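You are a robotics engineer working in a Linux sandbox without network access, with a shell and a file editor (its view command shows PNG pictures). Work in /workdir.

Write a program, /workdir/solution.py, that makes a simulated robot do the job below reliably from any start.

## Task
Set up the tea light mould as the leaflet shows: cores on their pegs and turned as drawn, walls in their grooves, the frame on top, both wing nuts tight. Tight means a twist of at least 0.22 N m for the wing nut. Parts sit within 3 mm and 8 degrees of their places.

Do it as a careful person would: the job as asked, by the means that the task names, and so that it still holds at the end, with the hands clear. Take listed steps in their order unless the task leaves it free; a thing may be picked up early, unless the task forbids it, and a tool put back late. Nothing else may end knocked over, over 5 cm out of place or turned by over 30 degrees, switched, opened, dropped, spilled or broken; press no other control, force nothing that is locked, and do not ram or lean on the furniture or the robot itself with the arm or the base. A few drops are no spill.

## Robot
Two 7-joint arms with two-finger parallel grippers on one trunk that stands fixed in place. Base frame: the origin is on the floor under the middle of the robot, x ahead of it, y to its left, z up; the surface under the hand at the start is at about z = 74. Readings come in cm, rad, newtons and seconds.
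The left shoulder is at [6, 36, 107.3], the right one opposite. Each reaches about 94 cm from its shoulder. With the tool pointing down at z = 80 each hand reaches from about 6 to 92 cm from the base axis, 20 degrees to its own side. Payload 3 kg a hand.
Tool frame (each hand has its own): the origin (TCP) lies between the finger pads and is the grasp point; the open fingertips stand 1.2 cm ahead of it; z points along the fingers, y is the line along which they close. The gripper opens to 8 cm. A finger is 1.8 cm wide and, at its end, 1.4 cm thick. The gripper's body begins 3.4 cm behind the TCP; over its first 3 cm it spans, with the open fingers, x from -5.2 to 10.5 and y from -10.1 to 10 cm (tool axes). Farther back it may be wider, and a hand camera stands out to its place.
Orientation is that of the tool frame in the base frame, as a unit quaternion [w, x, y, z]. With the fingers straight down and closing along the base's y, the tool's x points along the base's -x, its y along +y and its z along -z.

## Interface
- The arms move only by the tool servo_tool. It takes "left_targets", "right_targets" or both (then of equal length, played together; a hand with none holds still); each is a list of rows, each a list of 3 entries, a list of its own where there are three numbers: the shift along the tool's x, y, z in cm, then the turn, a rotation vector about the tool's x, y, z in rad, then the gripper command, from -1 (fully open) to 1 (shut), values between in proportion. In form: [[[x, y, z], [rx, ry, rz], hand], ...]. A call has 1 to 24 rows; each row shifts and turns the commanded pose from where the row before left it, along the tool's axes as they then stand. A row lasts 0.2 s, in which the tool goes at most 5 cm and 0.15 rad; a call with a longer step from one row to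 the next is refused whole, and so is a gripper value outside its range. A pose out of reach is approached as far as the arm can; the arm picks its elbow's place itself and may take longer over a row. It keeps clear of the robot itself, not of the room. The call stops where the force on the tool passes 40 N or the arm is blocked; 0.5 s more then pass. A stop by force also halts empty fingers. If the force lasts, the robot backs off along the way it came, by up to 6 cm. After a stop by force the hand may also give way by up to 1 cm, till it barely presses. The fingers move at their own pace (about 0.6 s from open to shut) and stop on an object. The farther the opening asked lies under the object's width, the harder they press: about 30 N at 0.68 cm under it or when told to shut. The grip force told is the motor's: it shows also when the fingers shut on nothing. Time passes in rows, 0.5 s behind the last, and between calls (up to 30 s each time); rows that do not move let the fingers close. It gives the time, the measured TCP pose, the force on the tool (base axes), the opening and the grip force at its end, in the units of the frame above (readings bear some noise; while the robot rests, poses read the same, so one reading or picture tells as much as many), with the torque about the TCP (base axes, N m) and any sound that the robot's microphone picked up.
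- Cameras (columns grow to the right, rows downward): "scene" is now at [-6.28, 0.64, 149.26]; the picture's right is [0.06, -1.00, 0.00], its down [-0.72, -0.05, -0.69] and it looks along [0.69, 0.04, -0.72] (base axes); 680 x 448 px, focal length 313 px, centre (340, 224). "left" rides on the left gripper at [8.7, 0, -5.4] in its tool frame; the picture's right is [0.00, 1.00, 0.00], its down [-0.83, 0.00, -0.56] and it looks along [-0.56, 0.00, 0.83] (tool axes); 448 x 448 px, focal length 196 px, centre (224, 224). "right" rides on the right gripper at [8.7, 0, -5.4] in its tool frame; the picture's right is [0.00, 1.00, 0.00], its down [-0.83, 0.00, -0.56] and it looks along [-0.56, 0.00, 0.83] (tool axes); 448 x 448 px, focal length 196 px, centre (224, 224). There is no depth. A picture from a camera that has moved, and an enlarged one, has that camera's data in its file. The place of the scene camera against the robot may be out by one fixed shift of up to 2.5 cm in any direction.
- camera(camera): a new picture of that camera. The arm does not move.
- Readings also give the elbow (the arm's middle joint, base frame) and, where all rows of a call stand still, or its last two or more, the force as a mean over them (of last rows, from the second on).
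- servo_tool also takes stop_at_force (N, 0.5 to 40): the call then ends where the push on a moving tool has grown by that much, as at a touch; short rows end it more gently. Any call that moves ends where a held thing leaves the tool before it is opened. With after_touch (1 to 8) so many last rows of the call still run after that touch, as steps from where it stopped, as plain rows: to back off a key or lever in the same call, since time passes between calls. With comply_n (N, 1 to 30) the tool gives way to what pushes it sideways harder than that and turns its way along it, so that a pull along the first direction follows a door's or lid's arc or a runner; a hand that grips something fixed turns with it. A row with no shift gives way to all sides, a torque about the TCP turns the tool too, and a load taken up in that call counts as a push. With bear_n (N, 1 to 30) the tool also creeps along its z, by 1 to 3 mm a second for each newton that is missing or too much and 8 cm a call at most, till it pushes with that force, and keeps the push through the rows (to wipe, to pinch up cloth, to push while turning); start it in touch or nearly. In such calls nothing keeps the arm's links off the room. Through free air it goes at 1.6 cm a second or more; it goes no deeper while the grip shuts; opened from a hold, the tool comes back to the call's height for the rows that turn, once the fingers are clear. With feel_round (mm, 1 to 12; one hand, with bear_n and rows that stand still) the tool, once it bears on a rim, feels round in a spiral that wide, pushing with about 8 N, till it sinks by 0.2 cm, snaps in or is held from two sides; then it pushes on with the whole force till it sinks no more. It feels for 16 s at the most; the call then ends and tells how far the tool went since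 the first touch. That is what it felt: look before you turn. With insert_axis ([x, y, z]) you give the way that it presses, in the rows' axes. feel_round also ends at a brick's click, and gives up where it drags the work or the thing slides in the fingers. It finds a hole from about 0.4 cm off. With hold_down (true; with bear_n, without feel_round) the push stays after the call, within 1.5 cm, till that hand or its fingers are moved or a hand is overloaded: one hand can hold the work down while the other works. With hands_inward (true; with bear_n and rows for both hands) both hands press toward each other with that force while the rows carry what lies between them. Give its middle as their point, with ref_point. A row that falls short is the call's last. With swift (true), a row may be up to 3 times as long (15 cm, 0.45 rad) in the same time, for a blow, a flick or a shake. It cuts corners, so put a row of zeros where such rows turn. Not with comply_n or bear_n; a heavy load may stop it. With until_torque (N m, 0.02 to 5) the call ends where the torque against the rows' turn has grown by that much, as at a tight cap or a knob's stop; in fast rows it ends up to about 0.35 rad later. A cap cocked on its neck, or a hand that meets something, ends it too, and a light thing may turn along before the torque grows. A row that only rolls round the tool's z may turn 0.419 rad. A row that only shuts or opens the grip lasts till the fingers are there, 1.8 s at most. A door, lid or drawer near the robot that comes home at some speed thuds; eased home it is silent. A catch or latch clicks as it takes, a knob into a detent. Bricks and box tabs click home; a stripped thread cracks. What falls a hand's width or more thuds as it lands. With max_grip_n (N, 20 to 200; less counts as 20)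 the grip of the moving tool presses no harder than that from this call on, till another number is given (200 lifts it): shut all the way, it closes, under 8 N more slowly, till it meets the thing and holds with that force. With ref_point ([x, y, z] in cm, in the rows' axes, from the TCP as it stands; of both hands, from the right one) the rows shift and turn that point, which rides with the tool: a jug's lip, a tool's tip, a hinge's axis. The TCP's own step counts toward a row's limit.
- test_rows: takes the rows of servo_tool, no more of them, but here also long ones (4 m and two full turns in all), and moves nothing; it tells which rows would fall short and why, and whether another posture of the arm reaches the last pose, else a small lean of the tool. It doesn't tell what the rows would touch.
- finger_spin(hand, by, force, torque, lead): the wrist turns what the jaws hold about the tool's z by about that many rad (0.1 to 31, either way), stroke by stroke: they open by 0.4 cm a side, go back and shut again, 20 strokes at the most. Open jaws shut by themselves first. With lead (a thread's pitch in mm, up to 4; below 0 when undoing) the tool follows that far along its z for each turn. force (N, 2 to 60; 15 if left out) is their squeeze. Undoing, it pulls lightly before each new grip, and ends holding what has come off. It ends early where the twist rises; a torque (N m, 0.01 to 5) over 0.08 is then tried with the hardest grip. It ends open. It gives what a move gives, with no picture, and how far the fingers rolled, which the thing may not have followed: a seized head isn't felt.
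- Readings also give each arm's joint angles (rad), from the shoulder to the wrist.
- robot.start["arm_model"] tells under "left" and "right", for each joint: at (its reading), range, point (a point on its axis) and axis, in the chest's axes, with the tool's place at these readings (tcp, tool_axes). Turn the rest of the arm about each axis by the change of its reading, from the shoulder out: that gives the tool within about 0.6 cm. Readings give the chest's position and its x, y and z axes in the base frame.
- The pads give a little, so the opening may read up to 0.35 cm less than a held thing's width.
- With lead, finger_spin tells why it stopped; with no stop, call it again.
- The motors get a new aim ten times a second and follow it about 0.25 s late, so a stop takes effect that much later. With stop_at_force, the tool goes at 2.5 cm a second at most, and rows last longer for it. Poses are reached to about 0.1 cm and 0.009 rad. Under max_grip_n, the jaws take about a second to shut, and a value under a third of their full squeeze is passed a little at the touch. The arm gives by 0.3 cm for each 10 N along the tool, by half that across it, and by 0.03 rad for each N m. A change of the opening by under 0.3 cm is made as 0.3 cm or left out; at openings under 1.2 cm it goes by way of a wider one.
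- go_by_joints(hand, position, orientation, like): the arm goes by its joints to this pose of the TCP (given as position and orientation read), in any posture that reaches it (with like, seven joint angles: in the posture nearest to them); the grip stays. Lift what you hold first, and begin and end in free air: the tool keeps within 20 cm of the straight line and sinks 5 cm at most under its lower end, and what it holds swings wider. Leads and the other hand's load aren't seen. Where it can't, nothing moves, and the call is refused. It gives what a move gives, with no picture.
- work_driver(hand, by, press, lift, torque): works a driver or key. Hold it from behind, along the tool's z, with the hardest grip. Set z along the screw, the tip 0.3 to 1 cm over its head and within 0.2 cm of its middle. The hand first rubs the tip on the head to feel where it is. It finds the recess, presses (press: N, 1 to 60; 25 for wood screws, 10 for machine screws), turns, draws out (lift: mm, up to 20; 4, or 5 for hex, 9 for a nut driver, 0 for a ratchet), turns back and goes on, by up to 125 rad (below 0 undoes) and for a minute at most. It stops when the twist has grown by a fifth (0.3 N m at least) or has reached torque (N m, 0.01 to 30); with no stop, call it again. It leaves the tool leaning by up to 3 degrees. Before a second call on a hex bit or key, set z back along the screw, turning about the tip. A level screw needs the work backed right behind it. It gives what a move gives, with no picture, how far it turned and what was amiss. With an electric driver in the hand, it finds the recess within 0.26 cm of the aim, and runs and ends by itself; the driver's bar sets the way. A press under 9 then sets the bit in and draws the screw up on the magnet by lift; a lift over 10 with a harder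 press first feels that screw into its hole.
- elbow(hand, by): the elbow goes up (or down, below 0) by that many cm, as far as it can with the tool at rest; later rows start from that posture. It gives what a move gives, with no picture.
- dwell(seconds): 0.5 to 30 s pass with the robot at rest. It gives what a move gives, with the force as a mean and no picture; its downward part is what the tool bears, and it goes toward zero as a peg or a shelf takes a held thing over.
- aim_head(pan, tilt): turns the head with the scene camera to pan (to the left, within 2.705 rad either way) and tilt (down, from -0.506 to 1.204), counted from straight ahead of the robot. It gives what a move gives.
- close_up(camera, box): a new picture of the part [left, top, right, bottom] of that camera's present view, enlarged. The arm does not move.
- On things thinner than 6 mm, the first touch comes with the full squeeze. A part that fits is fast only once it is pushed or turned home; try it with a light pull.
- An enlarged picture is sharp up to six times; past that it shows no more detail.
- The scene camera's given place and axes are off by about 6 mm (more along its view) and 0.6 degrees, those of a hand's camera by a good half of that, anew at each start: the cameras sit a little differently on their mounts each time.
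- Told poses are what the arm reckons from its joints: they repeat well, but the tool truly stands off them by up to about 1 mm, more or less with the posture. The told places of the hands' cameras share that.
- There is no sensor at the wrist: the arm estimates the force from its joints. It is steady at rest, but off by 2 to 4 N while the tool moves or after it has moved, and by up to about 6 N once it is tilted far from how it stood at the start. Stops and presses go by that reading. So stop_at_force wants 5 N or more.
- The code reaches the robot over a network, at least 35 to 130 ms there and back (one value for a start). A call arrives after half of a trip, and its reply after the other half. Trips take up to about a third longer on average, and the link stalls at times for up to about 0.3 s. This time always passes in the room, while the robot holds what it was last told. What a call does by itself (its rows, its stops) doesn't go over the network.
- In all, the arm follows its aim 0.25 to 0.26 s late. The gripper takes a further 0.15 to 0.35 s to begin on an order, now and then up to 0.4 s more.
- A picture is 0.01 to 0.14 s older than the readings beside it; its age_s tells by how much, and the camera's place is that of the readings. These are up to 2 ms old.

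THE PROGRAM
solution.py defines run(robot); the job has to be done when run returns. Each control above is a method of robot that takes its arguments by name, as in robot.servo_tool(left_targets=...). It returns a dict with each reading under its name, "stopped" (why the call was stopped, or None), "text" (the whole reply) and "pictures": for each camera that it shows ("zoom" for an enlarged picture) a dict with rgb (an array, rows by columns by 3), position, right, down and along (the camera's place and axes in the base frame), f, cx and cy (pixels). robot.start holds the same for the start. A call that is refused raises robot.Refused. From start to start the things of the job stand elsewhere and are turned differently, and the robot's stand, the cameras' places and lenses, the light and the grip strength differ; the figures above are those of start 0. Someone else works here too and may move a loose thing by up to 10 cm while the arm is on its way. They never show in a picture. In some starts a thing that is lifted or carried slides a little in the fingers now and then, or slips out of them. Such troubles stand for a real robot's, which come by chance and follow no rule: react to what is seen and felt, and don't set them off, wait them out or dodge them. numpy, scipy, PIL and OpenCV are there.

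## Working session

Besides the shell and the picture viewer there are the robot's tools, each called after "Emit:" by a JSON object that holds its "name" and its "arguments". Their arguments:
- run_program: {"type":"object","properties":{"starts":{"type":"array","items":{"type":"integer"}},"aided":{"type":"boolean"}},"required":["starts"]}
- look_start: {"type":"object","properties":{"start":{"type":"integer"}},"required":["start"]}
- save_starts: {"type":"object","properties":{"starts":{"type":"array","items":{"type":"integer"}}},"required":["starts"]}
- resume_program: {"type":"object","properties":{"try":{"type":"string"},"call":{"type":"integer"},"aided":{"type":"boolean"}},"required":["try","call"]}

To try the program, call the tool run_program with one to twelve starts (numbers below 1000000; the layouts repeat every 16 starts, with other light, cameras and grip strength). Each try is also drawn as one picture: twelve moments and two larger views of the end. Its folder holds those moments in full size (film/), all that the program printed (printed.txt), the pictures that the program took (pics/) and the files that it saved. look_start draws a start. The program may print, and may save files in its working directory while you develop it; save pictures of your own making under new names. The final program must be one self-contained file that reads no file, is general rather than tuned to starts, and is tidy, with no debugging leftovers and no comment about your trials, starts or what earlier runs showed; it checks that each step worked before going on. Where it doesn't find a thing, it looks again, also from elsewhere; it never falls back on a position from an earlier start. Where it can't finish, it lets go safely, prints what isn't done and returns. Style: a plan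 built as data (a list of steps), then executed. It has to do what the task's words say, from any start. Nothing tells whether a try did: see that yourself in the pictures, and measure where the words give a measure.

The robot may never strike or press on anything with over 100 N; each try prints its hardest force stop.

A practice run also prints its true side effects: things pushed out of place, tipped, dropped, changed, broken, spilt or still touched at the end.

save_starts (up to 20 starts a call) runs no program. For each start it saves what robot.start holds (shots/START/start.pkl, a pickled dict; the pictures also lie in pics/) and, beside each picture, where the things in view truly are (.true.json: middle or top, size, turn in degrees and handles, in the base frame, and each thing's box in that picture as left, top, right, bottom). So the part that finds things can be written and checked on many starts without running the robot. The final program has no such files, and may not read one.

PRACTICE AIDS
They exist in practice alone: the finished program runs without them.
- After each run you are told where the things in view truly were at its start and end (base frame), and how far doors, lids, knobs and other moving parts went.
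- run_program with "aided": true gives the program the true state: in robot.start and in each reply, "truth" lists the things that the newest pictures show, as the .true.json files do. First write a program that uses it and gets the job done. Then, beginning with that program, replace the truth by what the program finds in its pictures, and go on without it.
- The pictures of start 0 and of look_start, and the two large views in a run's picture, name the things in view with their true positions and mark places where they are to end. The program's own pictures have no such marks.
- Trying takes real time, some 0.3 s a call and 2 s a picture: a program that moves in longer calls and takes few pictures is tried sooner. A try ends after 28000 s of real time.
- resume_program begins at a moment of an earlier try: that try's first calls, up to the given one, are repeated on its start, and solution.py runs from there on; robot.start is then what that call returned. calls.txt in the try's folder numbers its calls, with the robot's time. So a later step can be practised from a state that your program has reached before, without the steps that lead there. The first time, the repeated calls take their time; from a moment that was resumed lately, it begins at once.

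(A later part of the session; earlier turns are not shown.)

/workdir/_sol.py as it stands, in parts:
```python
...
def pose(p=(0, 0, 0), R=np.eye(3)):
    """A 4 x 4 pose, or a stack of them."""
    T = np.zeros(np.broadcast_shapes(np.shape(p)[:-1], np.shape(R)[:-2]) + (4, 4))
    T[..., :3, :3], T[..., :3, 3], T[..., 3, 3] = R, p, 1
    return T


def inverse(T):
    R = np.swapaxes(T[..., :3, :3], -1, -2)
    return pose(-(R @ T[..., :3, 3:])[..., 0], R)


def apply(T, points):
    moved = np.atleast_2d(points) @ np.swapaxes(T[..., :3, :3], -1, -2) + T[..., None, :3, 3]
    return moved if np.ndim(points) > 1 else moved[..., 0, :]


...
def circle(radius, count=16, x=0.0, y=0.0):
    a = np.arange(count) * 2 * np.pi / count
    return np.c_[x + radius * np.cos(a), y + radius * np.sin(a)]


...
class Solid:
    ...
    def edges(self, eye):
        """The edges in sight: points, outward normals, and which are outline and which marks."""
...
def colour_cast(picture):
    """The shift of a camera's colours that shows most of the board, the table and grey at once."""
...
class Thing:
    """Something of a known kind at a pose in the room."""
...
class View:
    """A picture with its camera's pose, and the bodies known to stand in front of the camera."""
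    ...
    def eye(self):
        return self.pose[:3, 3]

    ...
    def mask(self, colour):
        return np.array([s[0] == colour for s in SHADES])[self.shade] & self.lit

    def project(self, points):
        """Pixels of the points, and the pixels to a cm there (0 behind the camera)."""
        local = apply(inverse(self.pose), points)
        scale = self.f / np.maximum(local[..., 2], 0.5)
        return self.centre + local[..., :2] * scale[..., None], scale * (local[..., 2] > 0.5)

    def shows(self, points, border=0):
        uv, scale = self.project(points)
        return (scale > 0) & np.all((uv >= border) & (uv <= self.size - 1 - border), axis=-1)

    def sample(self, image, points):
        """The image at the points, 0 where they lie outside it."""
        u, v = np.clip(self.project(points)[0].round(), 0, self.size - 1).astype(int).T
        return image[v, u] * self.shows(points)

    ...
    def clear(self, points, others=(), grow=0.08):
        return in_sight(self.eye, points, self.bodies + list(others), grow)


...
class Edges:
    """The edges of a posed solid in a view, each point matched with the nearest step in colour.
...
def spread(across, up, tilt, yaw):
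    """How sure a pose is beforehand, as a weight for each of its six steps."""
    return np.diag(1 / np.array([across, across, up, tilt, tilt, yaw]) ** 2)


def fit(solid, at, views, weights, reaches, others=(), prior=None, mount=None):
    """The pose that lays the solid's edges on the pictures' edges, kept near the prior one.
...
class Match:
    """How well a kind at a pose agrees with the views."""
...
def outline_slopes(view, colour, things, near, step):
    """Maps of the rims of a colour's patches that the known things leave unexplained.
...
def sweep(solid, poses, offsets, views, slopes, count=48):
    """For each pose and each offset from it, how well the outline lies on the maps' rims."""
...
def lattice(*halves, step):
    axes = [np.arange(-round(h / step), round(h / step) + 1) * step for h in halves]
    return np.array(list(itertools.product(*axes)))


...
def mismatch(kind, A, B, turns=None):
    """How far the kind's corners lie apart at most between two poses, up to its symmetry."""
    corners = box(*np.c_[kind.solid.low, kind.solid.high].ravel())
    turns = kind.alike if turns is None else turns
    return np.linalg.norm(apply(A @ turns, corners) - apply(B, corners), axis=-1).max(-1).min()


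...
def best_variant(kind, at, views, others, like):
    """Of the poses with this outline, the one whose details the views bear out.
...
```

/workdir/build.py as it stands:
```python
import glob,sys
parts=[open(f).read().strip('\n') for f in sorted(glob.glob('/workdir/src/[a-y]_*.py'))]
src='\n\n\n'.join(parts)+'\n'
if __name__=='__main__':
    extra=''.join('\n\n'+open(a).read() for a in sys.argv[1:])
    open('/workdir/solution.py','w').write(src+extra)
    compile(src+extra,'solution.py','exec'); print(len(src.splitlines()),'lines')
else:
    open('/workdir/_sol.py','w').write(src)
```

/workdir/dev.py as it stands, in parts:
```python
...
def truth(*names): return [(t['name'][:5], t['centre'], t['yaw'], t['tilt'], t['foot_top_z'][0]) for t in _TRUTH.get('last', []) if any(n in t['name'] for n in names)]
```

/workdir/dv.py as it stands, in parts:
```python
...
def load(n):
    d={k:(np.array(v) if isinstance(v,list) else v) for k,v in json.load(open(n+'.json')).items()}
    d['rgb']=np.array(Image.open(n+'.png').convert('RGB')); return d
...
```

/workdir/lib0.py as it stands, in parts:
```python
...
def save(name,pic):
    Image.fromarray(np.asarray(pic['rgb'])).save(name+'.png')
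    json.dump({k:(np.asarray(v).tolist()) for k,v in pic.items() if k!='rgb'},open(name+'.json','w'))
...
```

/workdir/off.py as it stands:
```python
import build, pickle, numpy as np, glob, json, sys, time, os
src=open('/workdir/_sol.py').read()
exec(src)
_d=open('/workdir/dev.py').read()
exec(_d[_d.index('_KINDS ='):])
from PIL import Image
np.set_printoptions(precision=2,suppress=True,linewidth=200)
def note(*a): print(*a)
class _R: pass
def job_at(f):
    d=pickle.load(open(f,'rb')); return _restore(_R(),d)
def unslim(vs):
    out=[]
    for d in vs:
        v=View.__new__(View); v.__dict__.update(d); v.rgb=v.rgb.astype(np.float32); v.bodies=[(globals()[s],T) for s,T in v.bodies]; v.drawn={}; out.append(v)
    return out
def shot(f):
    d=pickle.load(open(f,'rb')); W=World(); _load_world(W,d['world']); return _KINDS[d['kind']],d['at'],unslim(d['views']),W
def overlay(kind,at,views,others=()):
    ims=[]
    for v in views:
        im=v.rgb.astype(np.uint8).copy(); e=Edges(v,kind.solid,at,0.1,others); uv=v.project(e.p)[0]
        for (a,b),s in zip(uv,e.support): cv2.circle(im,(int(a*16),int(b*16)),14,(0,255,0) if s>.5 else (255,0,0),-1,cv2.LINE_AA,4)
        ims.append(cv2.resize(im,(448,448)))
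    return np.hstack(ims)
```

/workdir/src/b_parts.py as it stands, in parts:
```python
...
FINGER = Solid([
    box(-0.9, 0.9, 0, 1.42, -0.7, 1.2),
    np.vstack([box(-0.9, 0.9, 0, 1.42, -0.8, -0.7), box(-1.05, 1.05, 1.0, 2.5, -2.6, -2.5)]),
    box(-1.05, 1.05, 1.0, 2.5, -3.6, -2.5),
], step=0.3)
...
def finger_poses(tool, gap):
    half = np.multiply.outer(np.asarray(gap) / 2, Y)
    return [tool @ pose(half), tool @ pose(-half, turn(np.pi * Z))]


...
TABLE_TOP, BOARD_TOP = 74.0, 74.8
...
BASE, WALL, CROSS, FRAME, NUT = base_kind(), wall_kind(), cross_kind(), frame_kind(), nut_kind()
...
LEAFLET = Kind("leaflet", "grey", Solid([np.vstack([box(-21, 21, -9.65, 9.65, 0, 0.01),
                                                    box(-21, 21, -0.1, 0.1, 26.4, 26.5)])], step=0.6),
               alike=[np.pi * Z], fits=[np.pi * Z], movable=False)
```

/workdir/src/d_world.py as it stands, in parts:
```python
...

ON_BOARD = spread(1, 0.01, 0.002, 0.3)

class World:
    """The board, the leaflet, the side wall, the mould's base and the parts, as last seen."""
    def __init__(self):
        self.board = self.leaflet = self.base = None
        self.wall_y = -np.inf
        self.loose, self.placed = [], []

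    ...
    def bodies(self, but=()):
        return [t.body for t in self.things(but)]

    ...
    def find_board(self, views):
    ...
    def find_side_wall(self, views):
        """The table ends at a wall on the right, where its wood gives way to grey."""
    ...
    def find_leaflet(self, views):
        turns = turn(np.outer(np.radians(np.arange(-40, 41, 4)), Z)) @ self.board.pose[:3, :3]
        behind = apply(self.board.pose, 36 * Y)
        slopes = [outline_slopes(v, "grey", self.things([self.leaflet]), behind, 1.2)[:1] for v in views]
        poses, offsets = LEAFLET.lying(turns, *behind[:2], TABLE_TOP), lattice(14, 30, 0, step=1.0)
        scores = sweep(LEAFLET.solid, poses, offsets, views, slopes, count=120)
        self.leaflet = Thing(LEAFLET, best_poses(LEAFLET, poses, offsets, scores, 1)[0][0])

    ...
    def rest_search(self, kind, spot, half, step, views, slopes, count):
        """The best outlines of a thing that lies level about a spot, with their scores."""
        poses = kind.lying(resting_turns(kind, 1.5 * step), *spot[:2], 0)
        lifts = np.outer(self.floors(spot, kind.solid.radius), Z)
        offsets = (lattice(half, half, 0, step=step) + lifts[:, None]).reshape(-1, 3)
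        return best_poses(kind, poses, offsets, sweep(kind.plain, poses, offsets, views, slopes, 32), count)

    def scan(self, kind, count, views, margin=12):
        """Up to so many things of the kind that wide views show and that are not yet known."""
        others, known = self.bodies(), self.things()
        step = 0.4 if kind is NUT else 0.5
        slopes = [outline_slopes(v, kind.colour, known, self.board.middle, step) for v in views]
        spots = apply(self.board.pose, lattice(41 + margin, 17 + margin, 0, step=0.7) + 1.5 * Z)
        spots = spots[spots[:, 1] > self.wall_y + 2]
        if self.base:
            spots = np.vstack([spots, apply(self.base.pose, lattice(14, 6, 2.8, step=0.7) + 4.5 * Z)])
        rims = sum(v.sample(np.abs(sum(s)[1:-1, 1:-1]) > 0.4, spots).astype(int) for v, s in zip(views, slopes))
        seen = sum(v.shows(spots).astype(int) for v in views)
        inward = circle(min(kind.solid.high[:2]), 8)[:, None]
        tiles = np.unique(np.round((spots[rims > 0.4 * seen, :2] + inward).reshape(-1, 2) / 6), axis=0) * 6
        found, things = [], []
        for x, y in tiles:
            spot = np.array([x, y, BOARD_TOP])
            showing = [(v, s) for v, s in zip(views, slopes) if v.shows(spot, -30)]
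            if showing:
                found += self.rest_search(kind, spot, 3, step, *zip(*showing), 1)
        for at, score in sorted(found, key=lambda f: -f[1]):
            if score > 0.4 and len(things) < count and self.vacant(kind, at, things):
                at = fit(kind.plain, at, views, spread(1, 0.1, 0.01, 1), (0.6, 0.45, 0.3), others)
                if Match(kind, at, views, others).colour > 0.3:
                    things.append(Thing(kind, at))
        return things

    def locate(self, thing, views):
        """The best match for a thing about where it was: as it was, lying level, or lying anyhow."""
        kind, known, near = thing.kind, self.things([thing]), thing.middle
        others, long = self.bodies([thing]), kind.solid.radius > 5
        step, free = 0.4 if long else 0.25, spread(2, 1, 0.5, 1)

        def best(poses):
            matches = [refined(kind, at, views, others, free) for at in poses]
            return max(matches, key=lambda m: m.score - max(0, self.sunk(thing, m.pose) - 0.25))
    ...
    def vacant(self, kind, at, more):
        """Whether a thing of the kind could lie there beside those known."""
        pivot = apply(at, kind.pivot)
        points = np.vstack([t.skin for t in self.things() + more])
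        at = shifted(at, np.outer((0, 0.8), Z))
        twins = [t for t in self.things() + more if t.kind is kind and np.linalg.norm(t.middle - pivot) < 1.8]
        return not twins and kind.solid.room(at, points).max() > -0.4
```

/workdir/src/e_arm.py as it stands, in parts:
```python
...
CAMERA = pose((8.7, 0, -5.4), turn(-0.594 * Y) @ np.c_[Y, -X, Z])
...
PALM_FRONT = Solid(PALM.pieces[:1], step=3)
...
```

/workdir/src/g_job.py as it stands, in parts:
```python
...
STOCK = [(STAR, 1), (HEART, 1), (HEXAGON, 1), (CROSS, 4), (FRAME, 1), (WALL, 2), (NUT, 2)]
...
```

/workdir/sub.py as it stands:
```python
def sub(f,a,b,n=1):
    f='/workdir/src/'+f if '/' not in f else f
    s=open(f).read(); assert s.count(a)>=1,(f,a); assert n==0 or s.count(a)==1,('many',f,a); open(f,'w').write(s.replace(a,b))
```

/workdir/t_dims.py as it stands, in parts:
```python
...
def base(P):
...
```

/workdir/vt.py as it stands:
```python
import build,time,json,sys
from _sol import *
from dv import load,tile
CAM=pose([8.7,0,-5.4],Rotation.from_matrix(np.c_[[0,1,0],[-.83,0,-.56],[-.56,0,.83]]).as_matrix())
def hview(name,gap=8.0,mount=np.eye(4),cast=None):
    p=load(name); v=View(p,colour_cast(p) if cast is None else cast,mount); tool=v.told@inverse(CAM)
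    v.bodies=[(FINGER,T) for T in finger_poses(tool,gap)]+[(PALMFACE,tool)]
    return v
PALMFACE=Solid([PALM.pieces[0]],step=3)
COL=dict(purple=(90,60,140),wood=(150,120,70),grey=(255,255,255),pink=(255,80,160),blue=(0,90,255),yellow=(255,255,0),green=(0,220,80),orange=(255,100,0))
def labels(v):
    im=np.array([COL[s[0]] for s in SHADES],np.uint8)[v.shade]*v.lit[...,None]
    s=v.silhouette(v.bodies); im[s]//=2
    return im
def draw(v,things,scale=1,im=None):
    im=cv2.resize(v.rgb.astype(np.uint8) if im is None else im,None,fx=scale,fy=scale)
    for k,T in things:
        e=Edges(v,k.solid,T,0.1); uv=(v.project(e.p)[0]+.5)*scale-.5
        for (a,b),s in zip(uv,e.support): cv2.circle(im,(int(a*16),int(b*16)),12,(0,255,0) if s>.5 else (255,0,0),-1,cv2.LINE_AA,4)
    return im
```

```bash
cd /workdir && grep -v "_tr_\|inspect\|  gap\|STOP" runs/029_start4/log.txt | cut -c1-330
```

```text
  11 straddle [59.64 20.64 81.6 ] 112.5519132442538 [59.58 20.68 82.9 ] [ 0.07  0.43  0.2   2.19 -0.16  0.53 -0.79] [('m', [60.2, 8.7], -87.0, 0, 74.8), ('c', [60.2, 8.6], -87.0, 0, 80.4), ('w', [59.7, 20.6], 112.0, 0, 81.6), ('w', [60.8, -3.2], -132.0, 0, 81.6)]
  33 straddle [60.84 -3.27 81.5 ] 60.750241114704565 [60.8  -3.32 82.83] [ 0.27  0.63  0.28  1.86 -0.26  0.68 -0.36] [('m', [60.2, 8.7], -87.0, 0, 74.8), ('c', [60.2, 8.6], -87.0, 0, 80.4), ('w', [59.7, 20.6], 112.0, 0, 81.6), ('w', [60.8, -3.2], -132.0, 0, 81.6)]
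  60 stroke left h0.16 came 2.67 None [-0.06, -0.07, 0.05] [[1.7, -4.0, 1.6], [-0.2, 1.7, 1.3]]
  94 stroke right h0.16 came 2.23 None [-0.05, 0.18, 0.0] [[1.1, -2.8, 0.7], [-0.1, 1.5, -0.1]]
 130 stroke right h0.12 came 3.05 None [-0.03, 0.34, 0.02] [[0.6, -2.8, 1.1], [1.7, 3.7, -0.4]]
 163 stroke left h0.11 came 3.09 None [-0.16, -0.03, -0.09] [[-0.6, 0.5, 0.2], [0.6, 0.6, 1.3]]
 197 stroke right h0.07 came 3.14 None [0.08, 0.15, 0.04] [[0.9, 0.0, 0.6], [0.4, 2.0, 0.0]]
 234 stroke left h0.06 came 3.14 None [0.1, -0.17, 0.04] [[-0.8, -0.7, 1.4], [-1.3, 0.3, -0.1]]
 269 stroke right h0.02 came 3.15 None [0.01, -0.05, 0.06] [[0.0, -0.5, 1.6], [-2.7, 3.8, 1.3]]
 302 stroke left h0.01 came 3.15 None [-0.14, 0.04, -0.07] [[0.4, -0.2, 1.7], [0.5, 0.9, 0.6]]
 337 stroke right h-0.03 came 2.54 stopped in row 20 (right hand): the torque grew by the amount asked; the commanded pose is now the measured one [-0.11, 0.29, 0.05] [[0.2, -0.9, 1.0], [0.6, 2.2, 0.8]]
 378 stroke left h-0.04 came 3.14 None [0.04, -0.05, 0.1] [[-0.3, -0.5, 2.1], [0.3, -0.1, -0.3]]
 406 stroke right h-0.07 came 0.10 stopped in row 3 (right hand): the torque grew by the amount asked; the commanded pose is now the measured one [-0.23, 0.18, 0.11] [[0.7, 0.7, 1.8], [-0.7, 2.4, 1.8]]
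 438 stroke left h-0.09 came 0.67 stopped in row 7 (left hand): the torque grew by the amount asked; the commanded pose is now the measured one [0.12, -0.12, -0.17] [[-0.1, 0.1, 1.6], [-0.1, 2.2, 1.0]]
 450 done -0.14 0.12 [('m', [60.2, 8.8], -88.0, 0, 74.8), ('c', [60.2, 8.7], -88.0, 0, 80.4), ('w', [59.7, 20.7], -52.0, 0, 81.4), ('w', [60.7, -3.1], 171.0, 0, 81.4)]
 461 open -0.15 0.07 [('m', [60.2, 8.8], -88.0, 0, 74.8), ('c', [60.2, 8.7], -88.0, 0, 80.4), ('w', [59.7, 20.7], -52.0, 0, 81.4), ('w', [60.7, -3.1], 171.0, 0, 81.4)] 737
 462 worst left -1.3773267345061917 (np.float64(-1.3813672882641161), None) [59.6  20.68 82.94] [-1.   -0.06  0.  ] [0.6, 0.4, 1.5] [25.81, 30.69, 132.7]
 463 worst right 2.515453409880562 (np.float64(2.5220926089796105), None) [60.77 -3.18 82.9 ] [-1.   -0.05  0.  ] [-0.9, 0.4, -0.9] [27.91, -24.3, 128.6]
 464 worst left 1.5707862112343376 (np.float64(1.5760996159838077), None) [59.65 20.63 82.93] [-0.05  1.   -0.01] [-0.2, 0.1, 1.2] [26.92, 34.59, 132.4]
 465 worst right -1.5707901597222196 (np.float64(-1.5846788950173019), None) [60.71 -3.18 82.92] [ 0.07 -1.    0.  ] [0.5, 1.1, 0.0] [30.12, -28.3, 128.02]
 465 [('m', [60.2, 8.8], -88.0, 0, 74.8), ('c', [60.2, 8.7], -88.0, 0, 80.4), ('w', [59.7, 20.7], -52.0, 0, 81.4), ('w', [60.7, -3.1], 171.0, 0, 81.4)]
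 478 straddle [59.63 20.67 81.35] 127.52116822061716 [59.66 20.6  82.95] [ 0.19  0.43  0.09  2.19 -0.07  0.53 -0.58] [('m', [60.2, 8.8], -88.0, 0, 74.8), ('c', [60.2, 8.7], -88.0, 0, 80.4), ('w', [59.7, 20.7], -52.0, 0, 81.4), ('w', [60.7, -3.1], 171.0, 0, 81.4)]
 511 straddle [60.85 -3.17 81.35] 171.6623753868209 [60.87 -3.23 82.89] [ 0.6   0.61 -0.07  1.86  0.07  0.67  0.64] [('m', [60.2, 8.8], -88.0, 0, 74.8), ('c', [60.2, 8.7], -88.0, 0, 80.4), ('w', [59.7, 20.7], -52.0, 0, 81.4), ('w', [60.7, -3.1], 171.0, 0, 81.4)]
 532 stroke left h-0.05 came 0.74 stopped in row 7 (left hand): the torque grew by the amount asked; the commanded pose is now the measured one [-0.07, -0.06, 0.22] [[0.6, -0.5, 1.8], [0.6, 1.1, 0.7]]
 554 stroke right h-0.05 came 0.91 stopped in row 8 (right hand): the torque grew by the amount asked; the commanded pose is now the measured one [-0.14, 0.39, 0.6] [[1.6, -0.4, 1.0], [-1.4, 0.8, 0.6]]
 577 stroke left h-0.06 came 0.42 stopped in row 4 (left hand): the torque grew by the amount asked; the commanded pose is now the measured one [0.04, 0.05, 0.44] [[2.0, -1.6, 1.7], [-0.1, 1.7, 1.2]]
 586 done 0.46 0.26 [('m', [60.2, 8.8], -88.0, 0, 74.8), ('c', [60.2, 8.7], -88.0, 0, 80.4), ('w', [59.8, 20.7], -88.0, 0, 81.4), ('w', [60.6, -3.1], 148.0, 0, 81.4)]
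 596 open -0.11 0.05 [('m', [60.2, 8.8], -88.0, 0, 74.8), ('c', [60.2, 8.7], -88.0, 0, 80.4), ('w', [59.8, 20.7], -89.0, 0, 81.4), ('w', [60.6, -3.1], 148.0, 0, 81.4)]
 598 END cp 780
```

```bash
cd /workdir
ls runs/*/o*survey.pkl | tr '\n' ' '; cat > /tmp/t.py <<'E'
exec(open('off.py').read())
rows=[]
for f in ('runs/027_start4/o012_survey.pkl','runs/027_start4/o014_survey.pkl'):
    kind,at,views,W=shot(f)
    ims=[]
    for p in ((64.95,-12.04,75.8),(83.1,6,75)):
      for v in views:
        uv,s=v.project(np.array(p)); 
        M=np.float32([[4,0,90-4*uv[0]],[0,4,90-4*uv[1]]])
        a=cv2.warpAffine(v.rgb,M,(180,180),flags=cv2.INTER_CUBIC).clip(0,255).astype(np.uint8)
        m=cv2.warpAffine(v.mask('grey').astype(np.uint8)*255,M,(180,180),flags=cv2.INTER_NEAREST)
        ims.append(np.vstack([a,np.dstack([m]*3)]))
    rows.append(np.hstack(ims))
Image.fromarray(np.vstack(rows)).save('/tmp/m.png')
E
python3 /tmp/t.py
```

```text
runs/025_start4/o013_survey.pkl runs/027_start4/o012_survey.pkl runs/027_start4/o014_survey.pkl runs/027_start4/o016_survey.pkl 
```

View /tmp/m.png

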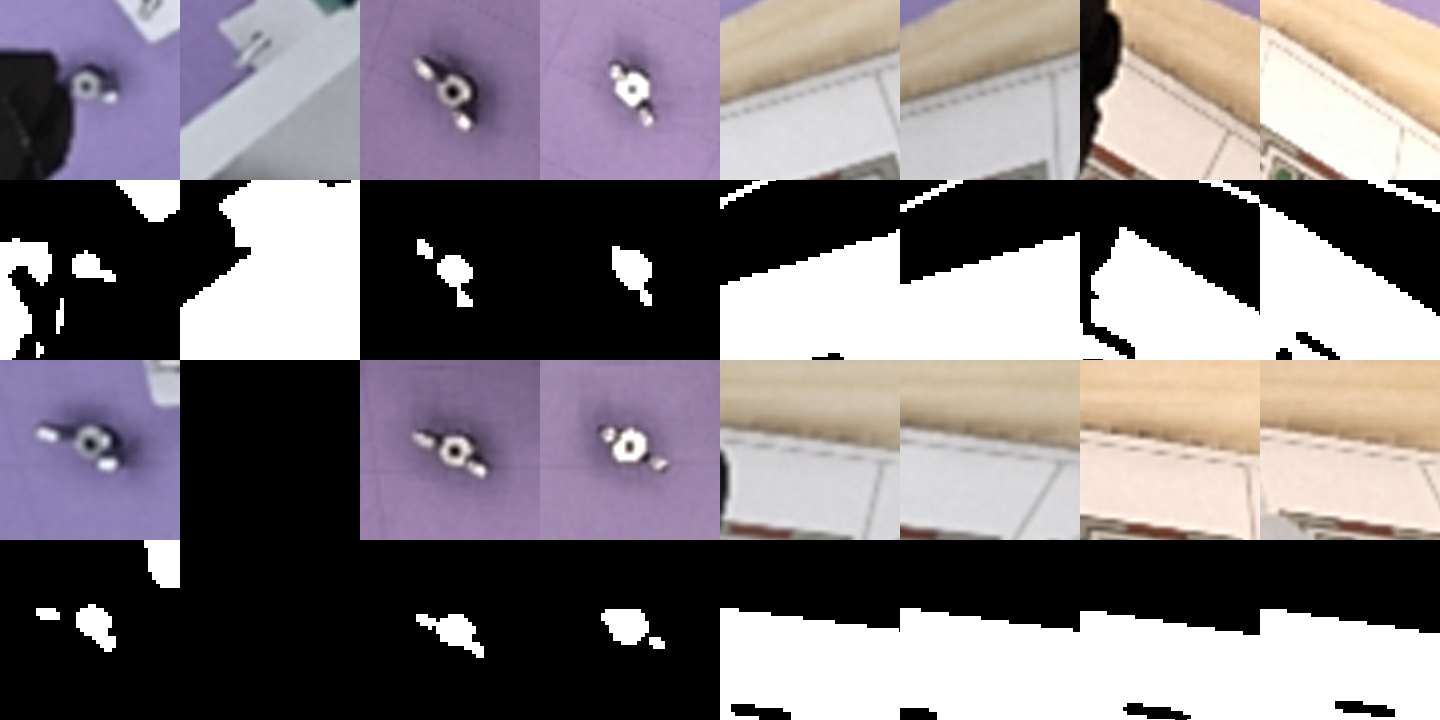

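```bash
cd /workdir && cat t_survey.py | head -60; cat t1.py | head -30; python3 -c "
import pickle
d=pickle.load(open('runs/027_start4/o012_survey.pkl','rb')); print(d['truth'][0][:2])"
```

```text
from vt import *
NAMES={k.name:k for k in (BASE,WALL,CROSS,FRAME,NUT,STAR,HEART,HEXAGON,BOARD)}; NAMES['mould leaflet']=LEAFLET
ims=[]
for s in map(int,sys.argv[1:]):
    t0=time.time()
    V=[hview(f'survey/{s}/{n}') for n in('left0','left1','right0','right1')]
    p=load(f'survey/{s}/scene'); S=View(p,colour_cast(p))
    W=World(); W.find_board([S]); b0=W.board.middle; W.find_board(V); W.find_side_wall(V[2:])
    W.base=W.scan(BASE,1,V,margin=0)[0]
    W.base.pose=best_variant(BASE,W.base.pose,V,()).pose
    tb=[t for t in json.load(open(f'survey/{s}/truth.json')) if t['name']=='mould base'][0]
    if np.linalg.norm(W.base.middle-tb['centre'])<2:
        W.base.pose[:2,3]=tb['centre'][:2]; W.base.pose[2,3]=74.8
        for vs in(V[:2],V[2:]): fit(BASE.solid,W.base.pose,vs,spread(.01,.01,.001,.01),(.8,.6,.4,.3,.2),mount=np.eye(4))
    W.find_leaflet(V+[S])
    for k,n in((STAR,1),(HEART,1),(HEXAGON,1),(CROSS,4),(FRAME,1),(WALL,2),(NUT,2)): W.loose+=W.scan(k,n,V)
    out=[]
    for t in json.load(open(f'survey/{s}/truth.json')):
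        k=NAMES[t['name']]; c=[x for x in W.things()+[W.board] if x.kind is k]
        if not c: out.append(k.name[:4]+' MISSING'); continue
        x=min(c,key=lambda x:np.linalg.norm(apply(x.pose,k.solid.middle)-t['centre'])); d=np.linalg.norm(apply(x.pose,k.solid.middle)-t['centre'])
        dy=(np.degrees(np.arctan2(x.pose[1,0],x.pose[0,0]))-t['yaw']+180)%360-180
        sc=getattr(x,'score',(1,1,1))
        if d>0.7 or sc[0]<.8 or (k in(BASE,LEAFLET) and abs(dy)>3): out.append('%s d%.1f y%.0f t%d (%.2f %.2f %.2f)'%(k.name[:4],d,dy,t['tilt'],*sc))
    print(s,'%.0fs'%(time.time()-t0),'b0 err',(b0-W.board.middle).round(1)[:2],'wall %.1f'%(W.wall_y-W.board.middle[1]),out,flush=True)
    ims+=[draw(v,[(t.kind,t.pose) for t in W.things()+[W.board]]) for v in (V[1],V[3])]
tile(ims[:12],4,'pics/a.png')
exec(open('/workdir/off.py').read())
j=job_at('runs/024_start4/cp557.pkl'); P=j.planner
t=[t for t in j.world.loose if t.kind is NUT][0]
print(len(NUT.grasps))
for r,(x,y,h) in itertools.product(range(6),((49,-13,0.3),(72,-20,1.7),(53,31,4))):
    t.pose=NUT.lying(turn(h*Z)@NUT.rests[r],x,y,74.8); t0=time.time(); o=P.offers(t); m=P.next_move(t,PLAN[11],o)
    print(NUT.rests[r][2],(x,y),'%.1f %.1f %.0fs'%(least_cost(o),m.cost,time.time()-t0),m.arm and '%s w%.1f tilt %.0f>%.0f lean %.0f %s'%(m.arm.side,m.width,np.degrees(tilt(t.pose@m.grasp)),np.degrees(tilt(m.to@m.grasp)),np.degrees(np.arccos(m.to[2,2].clip(-1,1))),m.to[:3,3]))
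[{'name': 'mould base', 'centre': [60.2, 8.7, 78.8], 'size': [27.0, 10.8, 8.0], 'yaw': -88.0, 'tilt': 0, 'foot_top_z': [74.8, 82.8]}, {'name': 'star core', 'centre': [60.1, 14.7, 77.7], 'size': [3.3, 3.2, 2.7], 'yaw': -86.0, 'tilt': 0, 'foot_top_z': [76.4, 79.1]}]
```

```bash
cd /workdir && python3 - <<'E'
from sub import sub
s=open('src/d_world.py').read()
a=s.index('    def scan(self'); b=s.index('    def locate(self')
s=s[:a]+'''    def outlines(self, kind, views, margin):
        """Poses at which wide views show an outline like the kind's that no known thing explains."""
        step = 0.4 if kind is NUT else 0.5
        slopes = [outline_slopes(v, kind.colour, self.things(), self.board.middle, step) for v in views]
        spots = apply(self.board.pose, lattice(41 + margin, 17 + margin, 0, step=0.7) + 1.5 * Z)
        spots = spots[spots[:, 1] > self.wall_y + 2]
        if self.base:
            spots = np.vstack([spots, apply(self.base.pose, lattice(14, 6, 2.8, step=0.7) + 4.5 * Z)])
        rims = sum(v.sample(np.abs(sum(s)[1:-1, 1:-1]) > 0.4, spots).astype(int)
                   for v, s in zip(views, slopes))
        seen = sum(v.shows(spots).astype(int) for v in views)
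        inward = circle(min(kind.solid.high[:2]), 8)[:, None]
        tiles = np.unique(np.round((spots[rims > 0.3 * seen, :2] + inward).reshape(-1, 2) / 6), axis=0)
        found = []
        for x, y in 6 * tiles:
            spot = np.array([x, y, BOARD_TOP])
            showing = [(v, s) for v, s in zip(views, slopes) if v.shows(spot, -30)]
            if showing:
                found += self.rest_search(kind, spot, 3, step, *zip(*showing), 1)
        return [at for at, score in sorted(found, key=lambda f: -f[1]) if score > 0.25]

    def scan(self, kind, count, views, margin=12):
        """Up to so many things of the kind that wide views show and that are not yet known."""
        poses, things = [], []
        for at in self.outlines(kind, views, margin):
            new = all(mismatch(kind, at, other) > 1.2 for other in poses)
            if len(poses) < 2 * count + 10 and new and self.vacant(kind, at, []):
                poses.append(fit(kind.plain, at, views, spread(1, 0.1, 0.01, 1), (0.6, 0.45, 0.3, 0.2),
                                 self.bodies()))
        while poses and len(things) < count:
            others = self.bodies() + [t.body for t in things]
            matches = [Match(kind, at, views, others) for at in poses]
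            DEBUG.append((kind, matches))
            best = max(matches, key=lambda m: m.score - self.misled(kind, m.pose))
            if best.score < 0.25:
                break
            things.append(Thing(kind, best.pose))
            poses = [at for at in poses if self.vacant(kind, at, things)]
        return things

    def misled(self, kind, at):
        """A handicap for each time that a closer look found no such thing at that place."""
        return 0.2 * sum(t.kind is kind and np.linalg.norm(t.middle - apply(at, kind.pivot)) < 2.5
                         for t in self.false_finds)

'''+s[b:]
s=s.replace("self.loose, self.placed = [], []","self.loose, self.placed, self.false_finds = [], [], []")
s=s.replace("ON_BOARD = spread","DEBUG = []\nON_BOARD = spread")
open('src/d_world.py','w').write(s)
E
cat vt.py | head -20
cat > t_scan.py <<'E'
exec(open('/workdir/off.py').read())
from dv import load
NAMES=dict(_KINDS); NAMES['mould leaflet']=LEAFLET
def hview(f):
    p=load(f); v=View(p,colour_cast(p)); T=v.pose@inverse(CAMERA); v.bodies=[(PALM_FRONT,T)]+[(FINGER,F) for F in finger_poses(T,8)]; return v
def report(tag,W,truth,t0):
    out=[]; seen=set()
    def true(k,at): return min([np.linalg.norm(apply(at,k.solid.middle)-t['centre']) for t in truth if NAMES.get(t['name']) is k]+[9])
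    for k,ms in DEBUG:
        if k in seen: continue
        seen.add(k)
        T=[m for m in ms if true(k,m.pose)<0.8]; F=[m for m in ms if true(k,m.pose)>=0.8]
        got=[t for t in W.things() if t.kind is k and t not in W.placed]
        lo=min([max([m.score for m in T if np.linalg.norm(apply(m.pose,k.solid.middle)-apply(n.pose,k.solid.middle))<1.6]) for n in T]+[1])
        out.append('%s %.2f/%.2f%s'%(k.name[:4],lo,max([m.score for m in F]+[0]),''.join(' BAD%.1f'%true(k,t.pose) for t in got if true(k,t.pose)>0.8)))
    n=len(W.loose)+len(W.placed)
    print(tag,'%.0fs'%(time.time()-t0),' | '.join(out),'' if n==12 else 'COUNT %d'%n,flush=True); DEBUG.clear()
for s in sys.argv[1:]:
    t0=time.time()
    if s.endswith('pkl'):
        kind,at,V,W=shot(s); truth=sum(pickle.load(open(s,'rb'))['truth'],[]); W.loose=[]
    else:
        V=[hview(f'survey/{s}/{n}') for n in('left0','left1','right0','right1')]; truth=json.load(open(f'survey/{s}/truth.json'))
        p=load(f'survey/{s}/scene'); S=View(p,colour_cast(p))
        W=World(); W.find_board([S]); W.find_board(V); W.find_side_wall(V[2:])
        W.base=W.scan(BASE,1,V,margin=0)[0]
        W.base.pose=best_variant(BASE,W.base.pose,V,(),W.base.pose).pose
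        tb=[t for t in truth if t['name']=='mould base'][0]
        if not os.environ.get('RAW'):
            W.base.pose[:2,3]=tb['centre'][:2]; W.base.pose[2,3]=74.8
            for vs in(V[:2],V[2:]): fit(BASE.solid,W.base.pose,vs,spread(.01,.01,.001,.01),(.8,.6,.4,.3,.2),mount=np.eye(4))
        W.find_leaflet(V+[S])
    for k,n in STOCK:
        n-=sum(t.kind is k for t in W.placed)
        if n: W.loose+=W.scan(k,n,V)
    report(s[5:22] or s,W,truth,t0)
E
export OMP_NUM_THREADS=1 OPENBLAS_NUM_THREADS=1; (python3 t_scan.py runs/*/o*survey.pkl 0 1 2 3 4 5 6 > /tmp/a.txt 2>&1 & python3 t_scan.py 7 8 9 10 11 12 13 14 15 > /tmp/b.txt 2>&1; wait); cat /tmp/a.txt /tmp/b.txt
```

```text
import build,time,json,sys
from _sol import *
from dv import load,tile
CAM=pose([8.7,0,-5.4],Rotation.from_matrix(np.c_[[0,1,0],[-.83,0,-.56],[-.56,0,.83]]).as_matrix())
def hview(name,gap=8.0,mount=np.eye(4),cast=None):
    p=load(name); v=View(p,colour_cast(p) if cast is None else cast,mount); tool=v.told@inverse(CAM)
    v.bodies=[(FINGER,T) for T in finger_poses(tool,gap)]+[(PALMFACE,tool)]
    return v
PALMFACE=Solid([PALM.pieces[0]],step=3)
COL=dict(purple=(90,60,140),wood=(150,120,70),grey=(255,255,255),pink=(255,80,160),blue=(0,90,255),yellow=(255,255,0),green=(0,220,80),orange=(255,100,0))
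def labels(v):
    im=np.array([COL[s[0]] for s in SHADES],np.uint8)[v.shade]*v.lit[...,None]
    s=v.silhouette(v.bodies); im[s]//=2
    return im
def draw(v,things,scale=1,im=None):
    im=cv2.resize(v.rgb.astype(np.uint8) if im is None else im,None,fx=scale,fy=scale)
    for k,T in things:
        e=Edges(v,k.solid,T,0.1); uv=(v.project(e.p)[0]+.5)*scale-.5
        for (a,b),s in zip(uv,e.support): cv2.circle(im,(int(a*16),int(b*16)),12,(0,255,0) if s>.5 else (255,0,0),-1,cv2.LINE_AA,4)
    return im
025_start4/o013_s 13s wing 0.47/0.56 
027_start4/o012_s 9s wing 0.50/0.66 BAD9.0 
027_start4/o014_s 10s wing 0.57/0.60 BAD9.0 
027_start4/o016_s 9s wing 0.62/0.60 
0 21s moul 1.00/0.49 | star 0.49/0.43 | hear 0.55/0.46 | hexa 1.00/0.47 BAD1.1 | cros 0.83/0.64 BAD1.0 BAD1.0 BAD1.0 | clam 0.61/0.39 | groo 0.74/0.67 BAD1.0 | wing 0.69/0.60 BAD1.0 
1 20s moul 0.70/0.48 | star 0.51/0.14 | hear 0.70/0.24 | hexa 1.00/0.58 BAD0.9 | cros 0.46/0.38 | clam 0.75/0.58 | groo 0.71/0.73 | wing 0.71/0.55 
2 21s moul 0.53/0.37 | star 0.54/0.44 | hear 0.76/0.56 | hexa 0.79/0.44 | cros 0.75/0.52 | clam 0.70/0.62 | groo 0.73/0.66 | wing 0.64/0.56 
3 22s moul 0.55/0.34 | star 0.51/0.32 | hear 0.72/0.52 | hexa 0.70/0.00 | cros 0.46/0.57 | clam 0.79/0.45 | groo 0.77/0.58 | wing 0.68/0.61 
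4 22s moul 0.52/0.37 | star 0.60/0.54 | hear 0.77/0.49 | hexa 0.74/0.31 | cros 0.45/0.47 | clam 0.79/0.45 | groo 0.79/0.56 | wing 0.64/0.66 BAD9.0 
5 22s moul 0.72/0.47 | star 0.52/0.25 | hear 0.71/0.56 | hexa 0.78/0.62 | cros 0.71/0.52 | clam 0.72/0.62 | groo 0.66/0.72 | wing 0.72/0.64 
6 20s moul 0.75/0.44 | star 0.53/0.34 | hear 0.71/0.49 | hexa 0.78/0.29 | cros 0.73/0.55 | clam 0.78/0.51 | groo 0.83/0.61 | wing 0.66/0.63 
7 21s moul 0.53/0.40 | star 0.81/0.54 | hear 0.73/0.67 | hexa 0.75/0.45 | cros 0.53/0.49 | clam 0.78/0.58 | groo 0.75/0.65 | wing 0.72/0.52 
8 24s moul 0.67/0.47 | star 0.63/0.50 | hear 0.84/0.43 | hexa 0.82/0.54 | cros 0.69/0.51 | clam 0.79/0.59 | groo 0.75/0.65 | wing 0.72/0.52 
9 21s moul 0.53/0.36 | star 0.84/0.48 | hear 0.80/0.41 | hexa 0.58/0.31 | cros 0.76/0.54 | clam 0.77/0.60 | groo 0.75/0.68 | wing 0.75/0.53 
10 22s moul 0.49/0.38 | star 0.54/0.26 | hear 0.74/0.28 | hexa 0.76/0.28 | cros 0.73/0.64 | clam 0.55/0.47 | groo 0.67/0.70 BAD9.0 | wing 0.73/0.70 
11 19s moul 0.73/0.49 | star 0.47/0.00 | hear 0.84/0.39 | hexa 0.77/0.49 | cros 0.73/0.57 | clam 0.79/0.52 | groo 0.66/0.67 | wing 0.67/0.54 
12 19s moul 0.71/0.47 | star 0.56/0.39 | hear 0.84/0.56 | hexa 0.76/0.55 | cros 0.76/0.49 | clam 0.79/0.58 | groo 0.77/0.58 | wing 0.67/0.52 
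13 22s moul 0.63/0.36 | star 0.67/0.66 | hear 0.66/0.65 | hexa 0.76/0.55 | cros 0.77/0.55 BAD1.0 | clam 0.74/0.56 | groo 0.71/0.59 | wing 0.75/0.57 
14 21s moul 0.77/0.52 | star 0.53/0.39 | hear 1.00/0.60 BAD0.9 | hexa 0.58/0.49 | cros 0.77/0.68 BAD1.3 | clam 0.72/0.63 | groo 0.71/0.62 | wing 0.63/0.56 BAD1.1 
15 21s moul 0.68/0.47 | star 0.60/0.57 | hear 0.84/0.48 | hexa 0.84/0.41 | cros 0.74/0.48 | clam 0.79/0.62 | groo 0.73/0.72 | wing 0.69/0.71 BAD9.0 
```

```bash
cd /workdir && python3 - <<'E'
s=open('t_scan.py').read()
s=s.replace("def report(","""FE=[]
_scan=World.scan
def scan2(W,kind,count,views,margin=12):
    n0=len(DEBUG); r=_scan(W,kind,count,views,margin)
    if len(DEBUG)>n0:
        slopes=[outline_slopes(v,kind.colour,W.things(),W.board.middle,0.4) for v in views]
        for m in DEBUG[n0][1]:
            sw=[sweep(kind.plain,m.pose[None],np.zeros((1,3)),[v],[sl])[0,0] for v,sl in zip(views,slopes)]
            vis=[];inn=[];out=[]
            for v in views:
                e=Edges(v,kind.plain,m.pose,0.1,W.bodies()); tot=kind.plain.edges(apply(inverse(m.pose),v.eye))[2].sum()
                vis.append(e.outline.sum()/tot)
                d=e.m[e.outline]*np.maximum(0.12,1.5/e.scale[e.outline,None])
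                inn.append(v.sample(v.mask(kind.colour),e.p[e.outline]-d).sum()/tot); out.append(v.sample(v.mask(kind.colour),e.p[e.outline]+1.5*d).sum()/tot)
            FE.append(dict(s=s,k=kind.name,at=m.pose,e=m.edges,c=m.colour,score=m.score,sw=sw,vis=vis,inn=inn,out=out,d=min([np.linalg.norm(apply(m.pose,kind.solid.middle)-t['centre']) for t in truth if NAMES.get(t['name']) is kind]+[9]),id=np.argmin([np.linalg.norm(apply(m.pose,kind.solid.middle)-t['centre']) if NAMES.get(t['name']) is kind else 99 for t in truth])))
    return r
World.scan=scan2
def report(""")
s+="\npickle.dump(FE,open('/tmp/fe%s.pkl'%sys.argv[-1].replace('/','_'),'wb'))\n"
open('t_scan.py','w').write(s)
E
export OMP_NUM_THREADS=1 OPENBLAS_NUM_THREADS=1; (python3 t_scan.py runs/*/o*survey.pkl 0 1 2 3 4 5 6 > /tmp/a.txt 2>&1 & python3 t_scan.py 7 8 9 10 11 12 13 14 15 > /tmp/b.txt 2>&1; wait); tail -1 /tmp/a.txt
cat > /tmp/t.py <<'E'
import pickle,glob,numpy as np,collections
FE=sum([pickle.load(open(f,'rb')) for f in glob.glob('/tmp/fe*.pkl')],[])
F={'score':lambda c:c['score'],'sw':lambda c:sum(c['sw']),'swn':lambda c:sum(c['sw'])/(sum(c['vis'])+.5),
 'swn*e':lambda c:sum(c['sw'])/(sum(c['vis'])+.5)*c['e'],
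 'in-out':lambda c:(sum(c['inn'])-sum(c['out']))/(sum(c['vis'])+.3),
 'swn+io':lambda c:sum(c['sw'])/(sum(c['vis'])+.5)+(sum(c['inn'])-sum(c['out']))/(sum(c['vis'])+.3),
 'swn+io+e':lambda c:sum(c['sw'])/(sum(c['vis'])+.5)+(sum(c['inn'])-sum(c['out']))/(sum(c['vis'])+.3)+c['e']}
for k in ('wing nut','grooved wall','clamp frame','cross wall','star core','heart core'):
    C=[c for c in FE if c['k']==k]; print(k)
    for n,f in F.items():
        T=collections.defaultdict(list)
        for c in C:
            if c['d']<1.5: T[c['s'],c['id']].append(f(c))
        t=np.sort([max(v) for v in T.values()]); fl=np.sort([f(c) for c in C if c['d']>4])[::-1]
        print('  %-9s'%n,len(t),'true low',t[:4].round(2),'med %.2f'%np.median(t),'false high',fl[:5].round(2))
E
python3 /tmp/t.py
```

```text
6 35s moul 0.75/0.44 | star 0.53/0.34 | hear 0.71/0.49 | hexa 0.78/0.29 | cros 0.73/0.55 | clam 0.78/0.51 | groo 0.83/0.61 | wing 0.66/0.63 
wing nut
  score     37 true low [0.47 0.5  0.56 0.57] med 0.71 false high [0.71 0.7  0.69 0.66 0.66]
  sw        37 true low [0.8  1.   1.04 1.12] med 1.63 false high [0.97 0.94 0.93 0.86 0.84]
  swn       37 true low [0.26 0.29 0.29 0.38] med 0.52 false high [0.89 0.76 0.72 0.52 0.48]
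  swn*e     37 true low [0.16 0.17 0.19 0.27] med 0.38 false high [0.27 0.27 0.25 0.24 0.24]
  in-out    37 true low [0.39 0.47 0.55 0.56] med 0.73 false high [0.6  0.56 0.53 0.5  0.49]
  swn+io    37 true low [0.68 0.74 0.85 0.93] med 1.25 false high [0.89 0.83 0.79 0.76 0.72]
  swn+io+e  37 true low [1.27 1.36 1.54 1.64] med 2.01 false high [1.54 1.44 1.33 1.31 1.28]
grooved wall
  score     32 true low [0.66 0.66 0.67 0.67] med 0.77 false high [0.72 0.7  0.61 0.6  0.6 ]
  sw        32 true low [1.07 1.08 1.11 1.2 ] med 1.48 false high [1.16 0.98 0.98 0.98 0.95]
  swn       32 true low [0.45 0.46 0.47 0.48] med 0.55 false high [0.4  0.37 0.36 0.35 0.34]
  swn*e     32 true low [0.34 0.36 0.38 0.39] med 0.48 false high [0.28 0.24 0.24 0.24 0.21]
  in-out    32 true low [0.5  0.57 0.59 0.6 ] med 0.71 false high [0.78 0.77 0.7  0.68 0.6 ]
  swn+io    32 true low [0.97 1.02 1.08 1.09] med 1.26 false high [1.17 0.96 0.96 0.96 0.91]
  swn+io+e  32 true low [1.73 1.76 1.89 1.9 ] med 2.12 false high [1.88 1.64 1.62 1.55 1.54]
clamp frame
  score     16 true low [0.55 0.61 0.7  0.72] med 0.77 false high [0.62 0.62 0.58 0.58 0.58]
  sw        16 true low [1.33 2.17 2.22 2.22] med 2.29 false high [1.11 1.05 1.   0.98 0.97]
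  swn       16 true low [0.33 0.57 0.58 0.58] med 0.59 false high [0.37 0.34 0.34 0.34 0.33]
  swn*e     16 true low [0.26 0.33 0.42 0.43] med 0.47 false high [0.26 0.24 0.23 0.22 0.19]
  in-out    16 true low [0.37 0.79 0.8  0.81] med 0.83 false high [0.57 0.54 0.54 0.53 0.53]
  swn+io    16 true low [0.7  1.36 1.38 1.39] med 1.42 false high [0.91 0.88 0.87 0.87 0.87]
  swn+io+e  16 true low [1.47 1.99 2.13 2.17] med 2.22 false high [1.62 1.58 1.54 1.54 1.5 ]
cross wall
  score     64 true low [0.45 0.45 0.46 0.46] med 0.79 false high [0.4  0.4  0.4  0.37 0.36]
  sw        64 true low [1.   1.21 1.23 1.26] med 1.78 false high [0.82 0.76 0.75 0.65 0.51]
  swn       64 true low [0.35 0.39 0.4  0.4 ] med 0.54 false high [0.25 0.19 0.19 0.19 0.18]
  swn*e     64 true low [0.19 0.23 0.26 0.27] med 0.46 false high [0.1  0.09 0.09 0.09 0.08]
  in-out    64 true low [0.47 0.51 0.53 0.54] med 0.78 false high [0.27 0.27 0.23 0.23 0.22]
  swn+io    64 true low [0.88 0.89 0.9  0.94] med 1.32 false high [0.52 0.46 0.42 0.41 0.41]
  swn+io+e  64 true low [1.44 1.48 1.59 1.63] med 2.17 false high [0.93 0.93 0.92 0.89 0.89]
star core
  score     16 true low [0.47 0.49 0.51 0.51] med 0.54 false high []
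  sw        16 true low [0.8  0.89 1.03 1.11] med 1.27 false high []
  swn       16 true low [0.27 0.29 0.32 0.32] med 0.38 false high []
  swn*e     16 true low [0.2  0.21 0.22 0.22] med 0.27 false high []
  in-out    16 true low [0.35 0.36 0.39 0.39] med 0.44 false high []
  swn+io    16 true low [0.63 0.64 0.71 0.72] med 0.80 false high []
  swn+io+e  16 true low [1.36 1.36 1.37 1.42] med 1.54 false high []
heart core
  score     16 true low [0.55 0.6  0.66 0.7 ] med 0.74 false high [0.28 0.26 0.19 0.   0.  ]
  sw        16 true low [1.33 1.36 1.39 1.45] med 1.94 false high [0.22 0.21 0.2  0.2  0.19]
  swn       16 true low [0.4  0.5  0.5  0.53] med 0.58 false high [0.44 0.39 0.38 0.23 0.22]
  swn*e     16 true low [0.25 0.32 0.36 0.36] med 0.43 false high [0.12 0.03 0.02 0.   0.  ]
  in-out    16 true low [0.64 0.73 0.73 0.75] med 0.84 false high [0.03 0.   0.   0.   0.  ]
  swn+io    16 true low [1.04 1.2  1.23 1.28] med 1.43 false high [0.44 0.39 0.38 0.23 0.22]
  swn+io+e  16 true low [1.67 1.86 1.96 1.96] med 2.18 false high [0.78 0.51 0.44 0.42 0.39]
```

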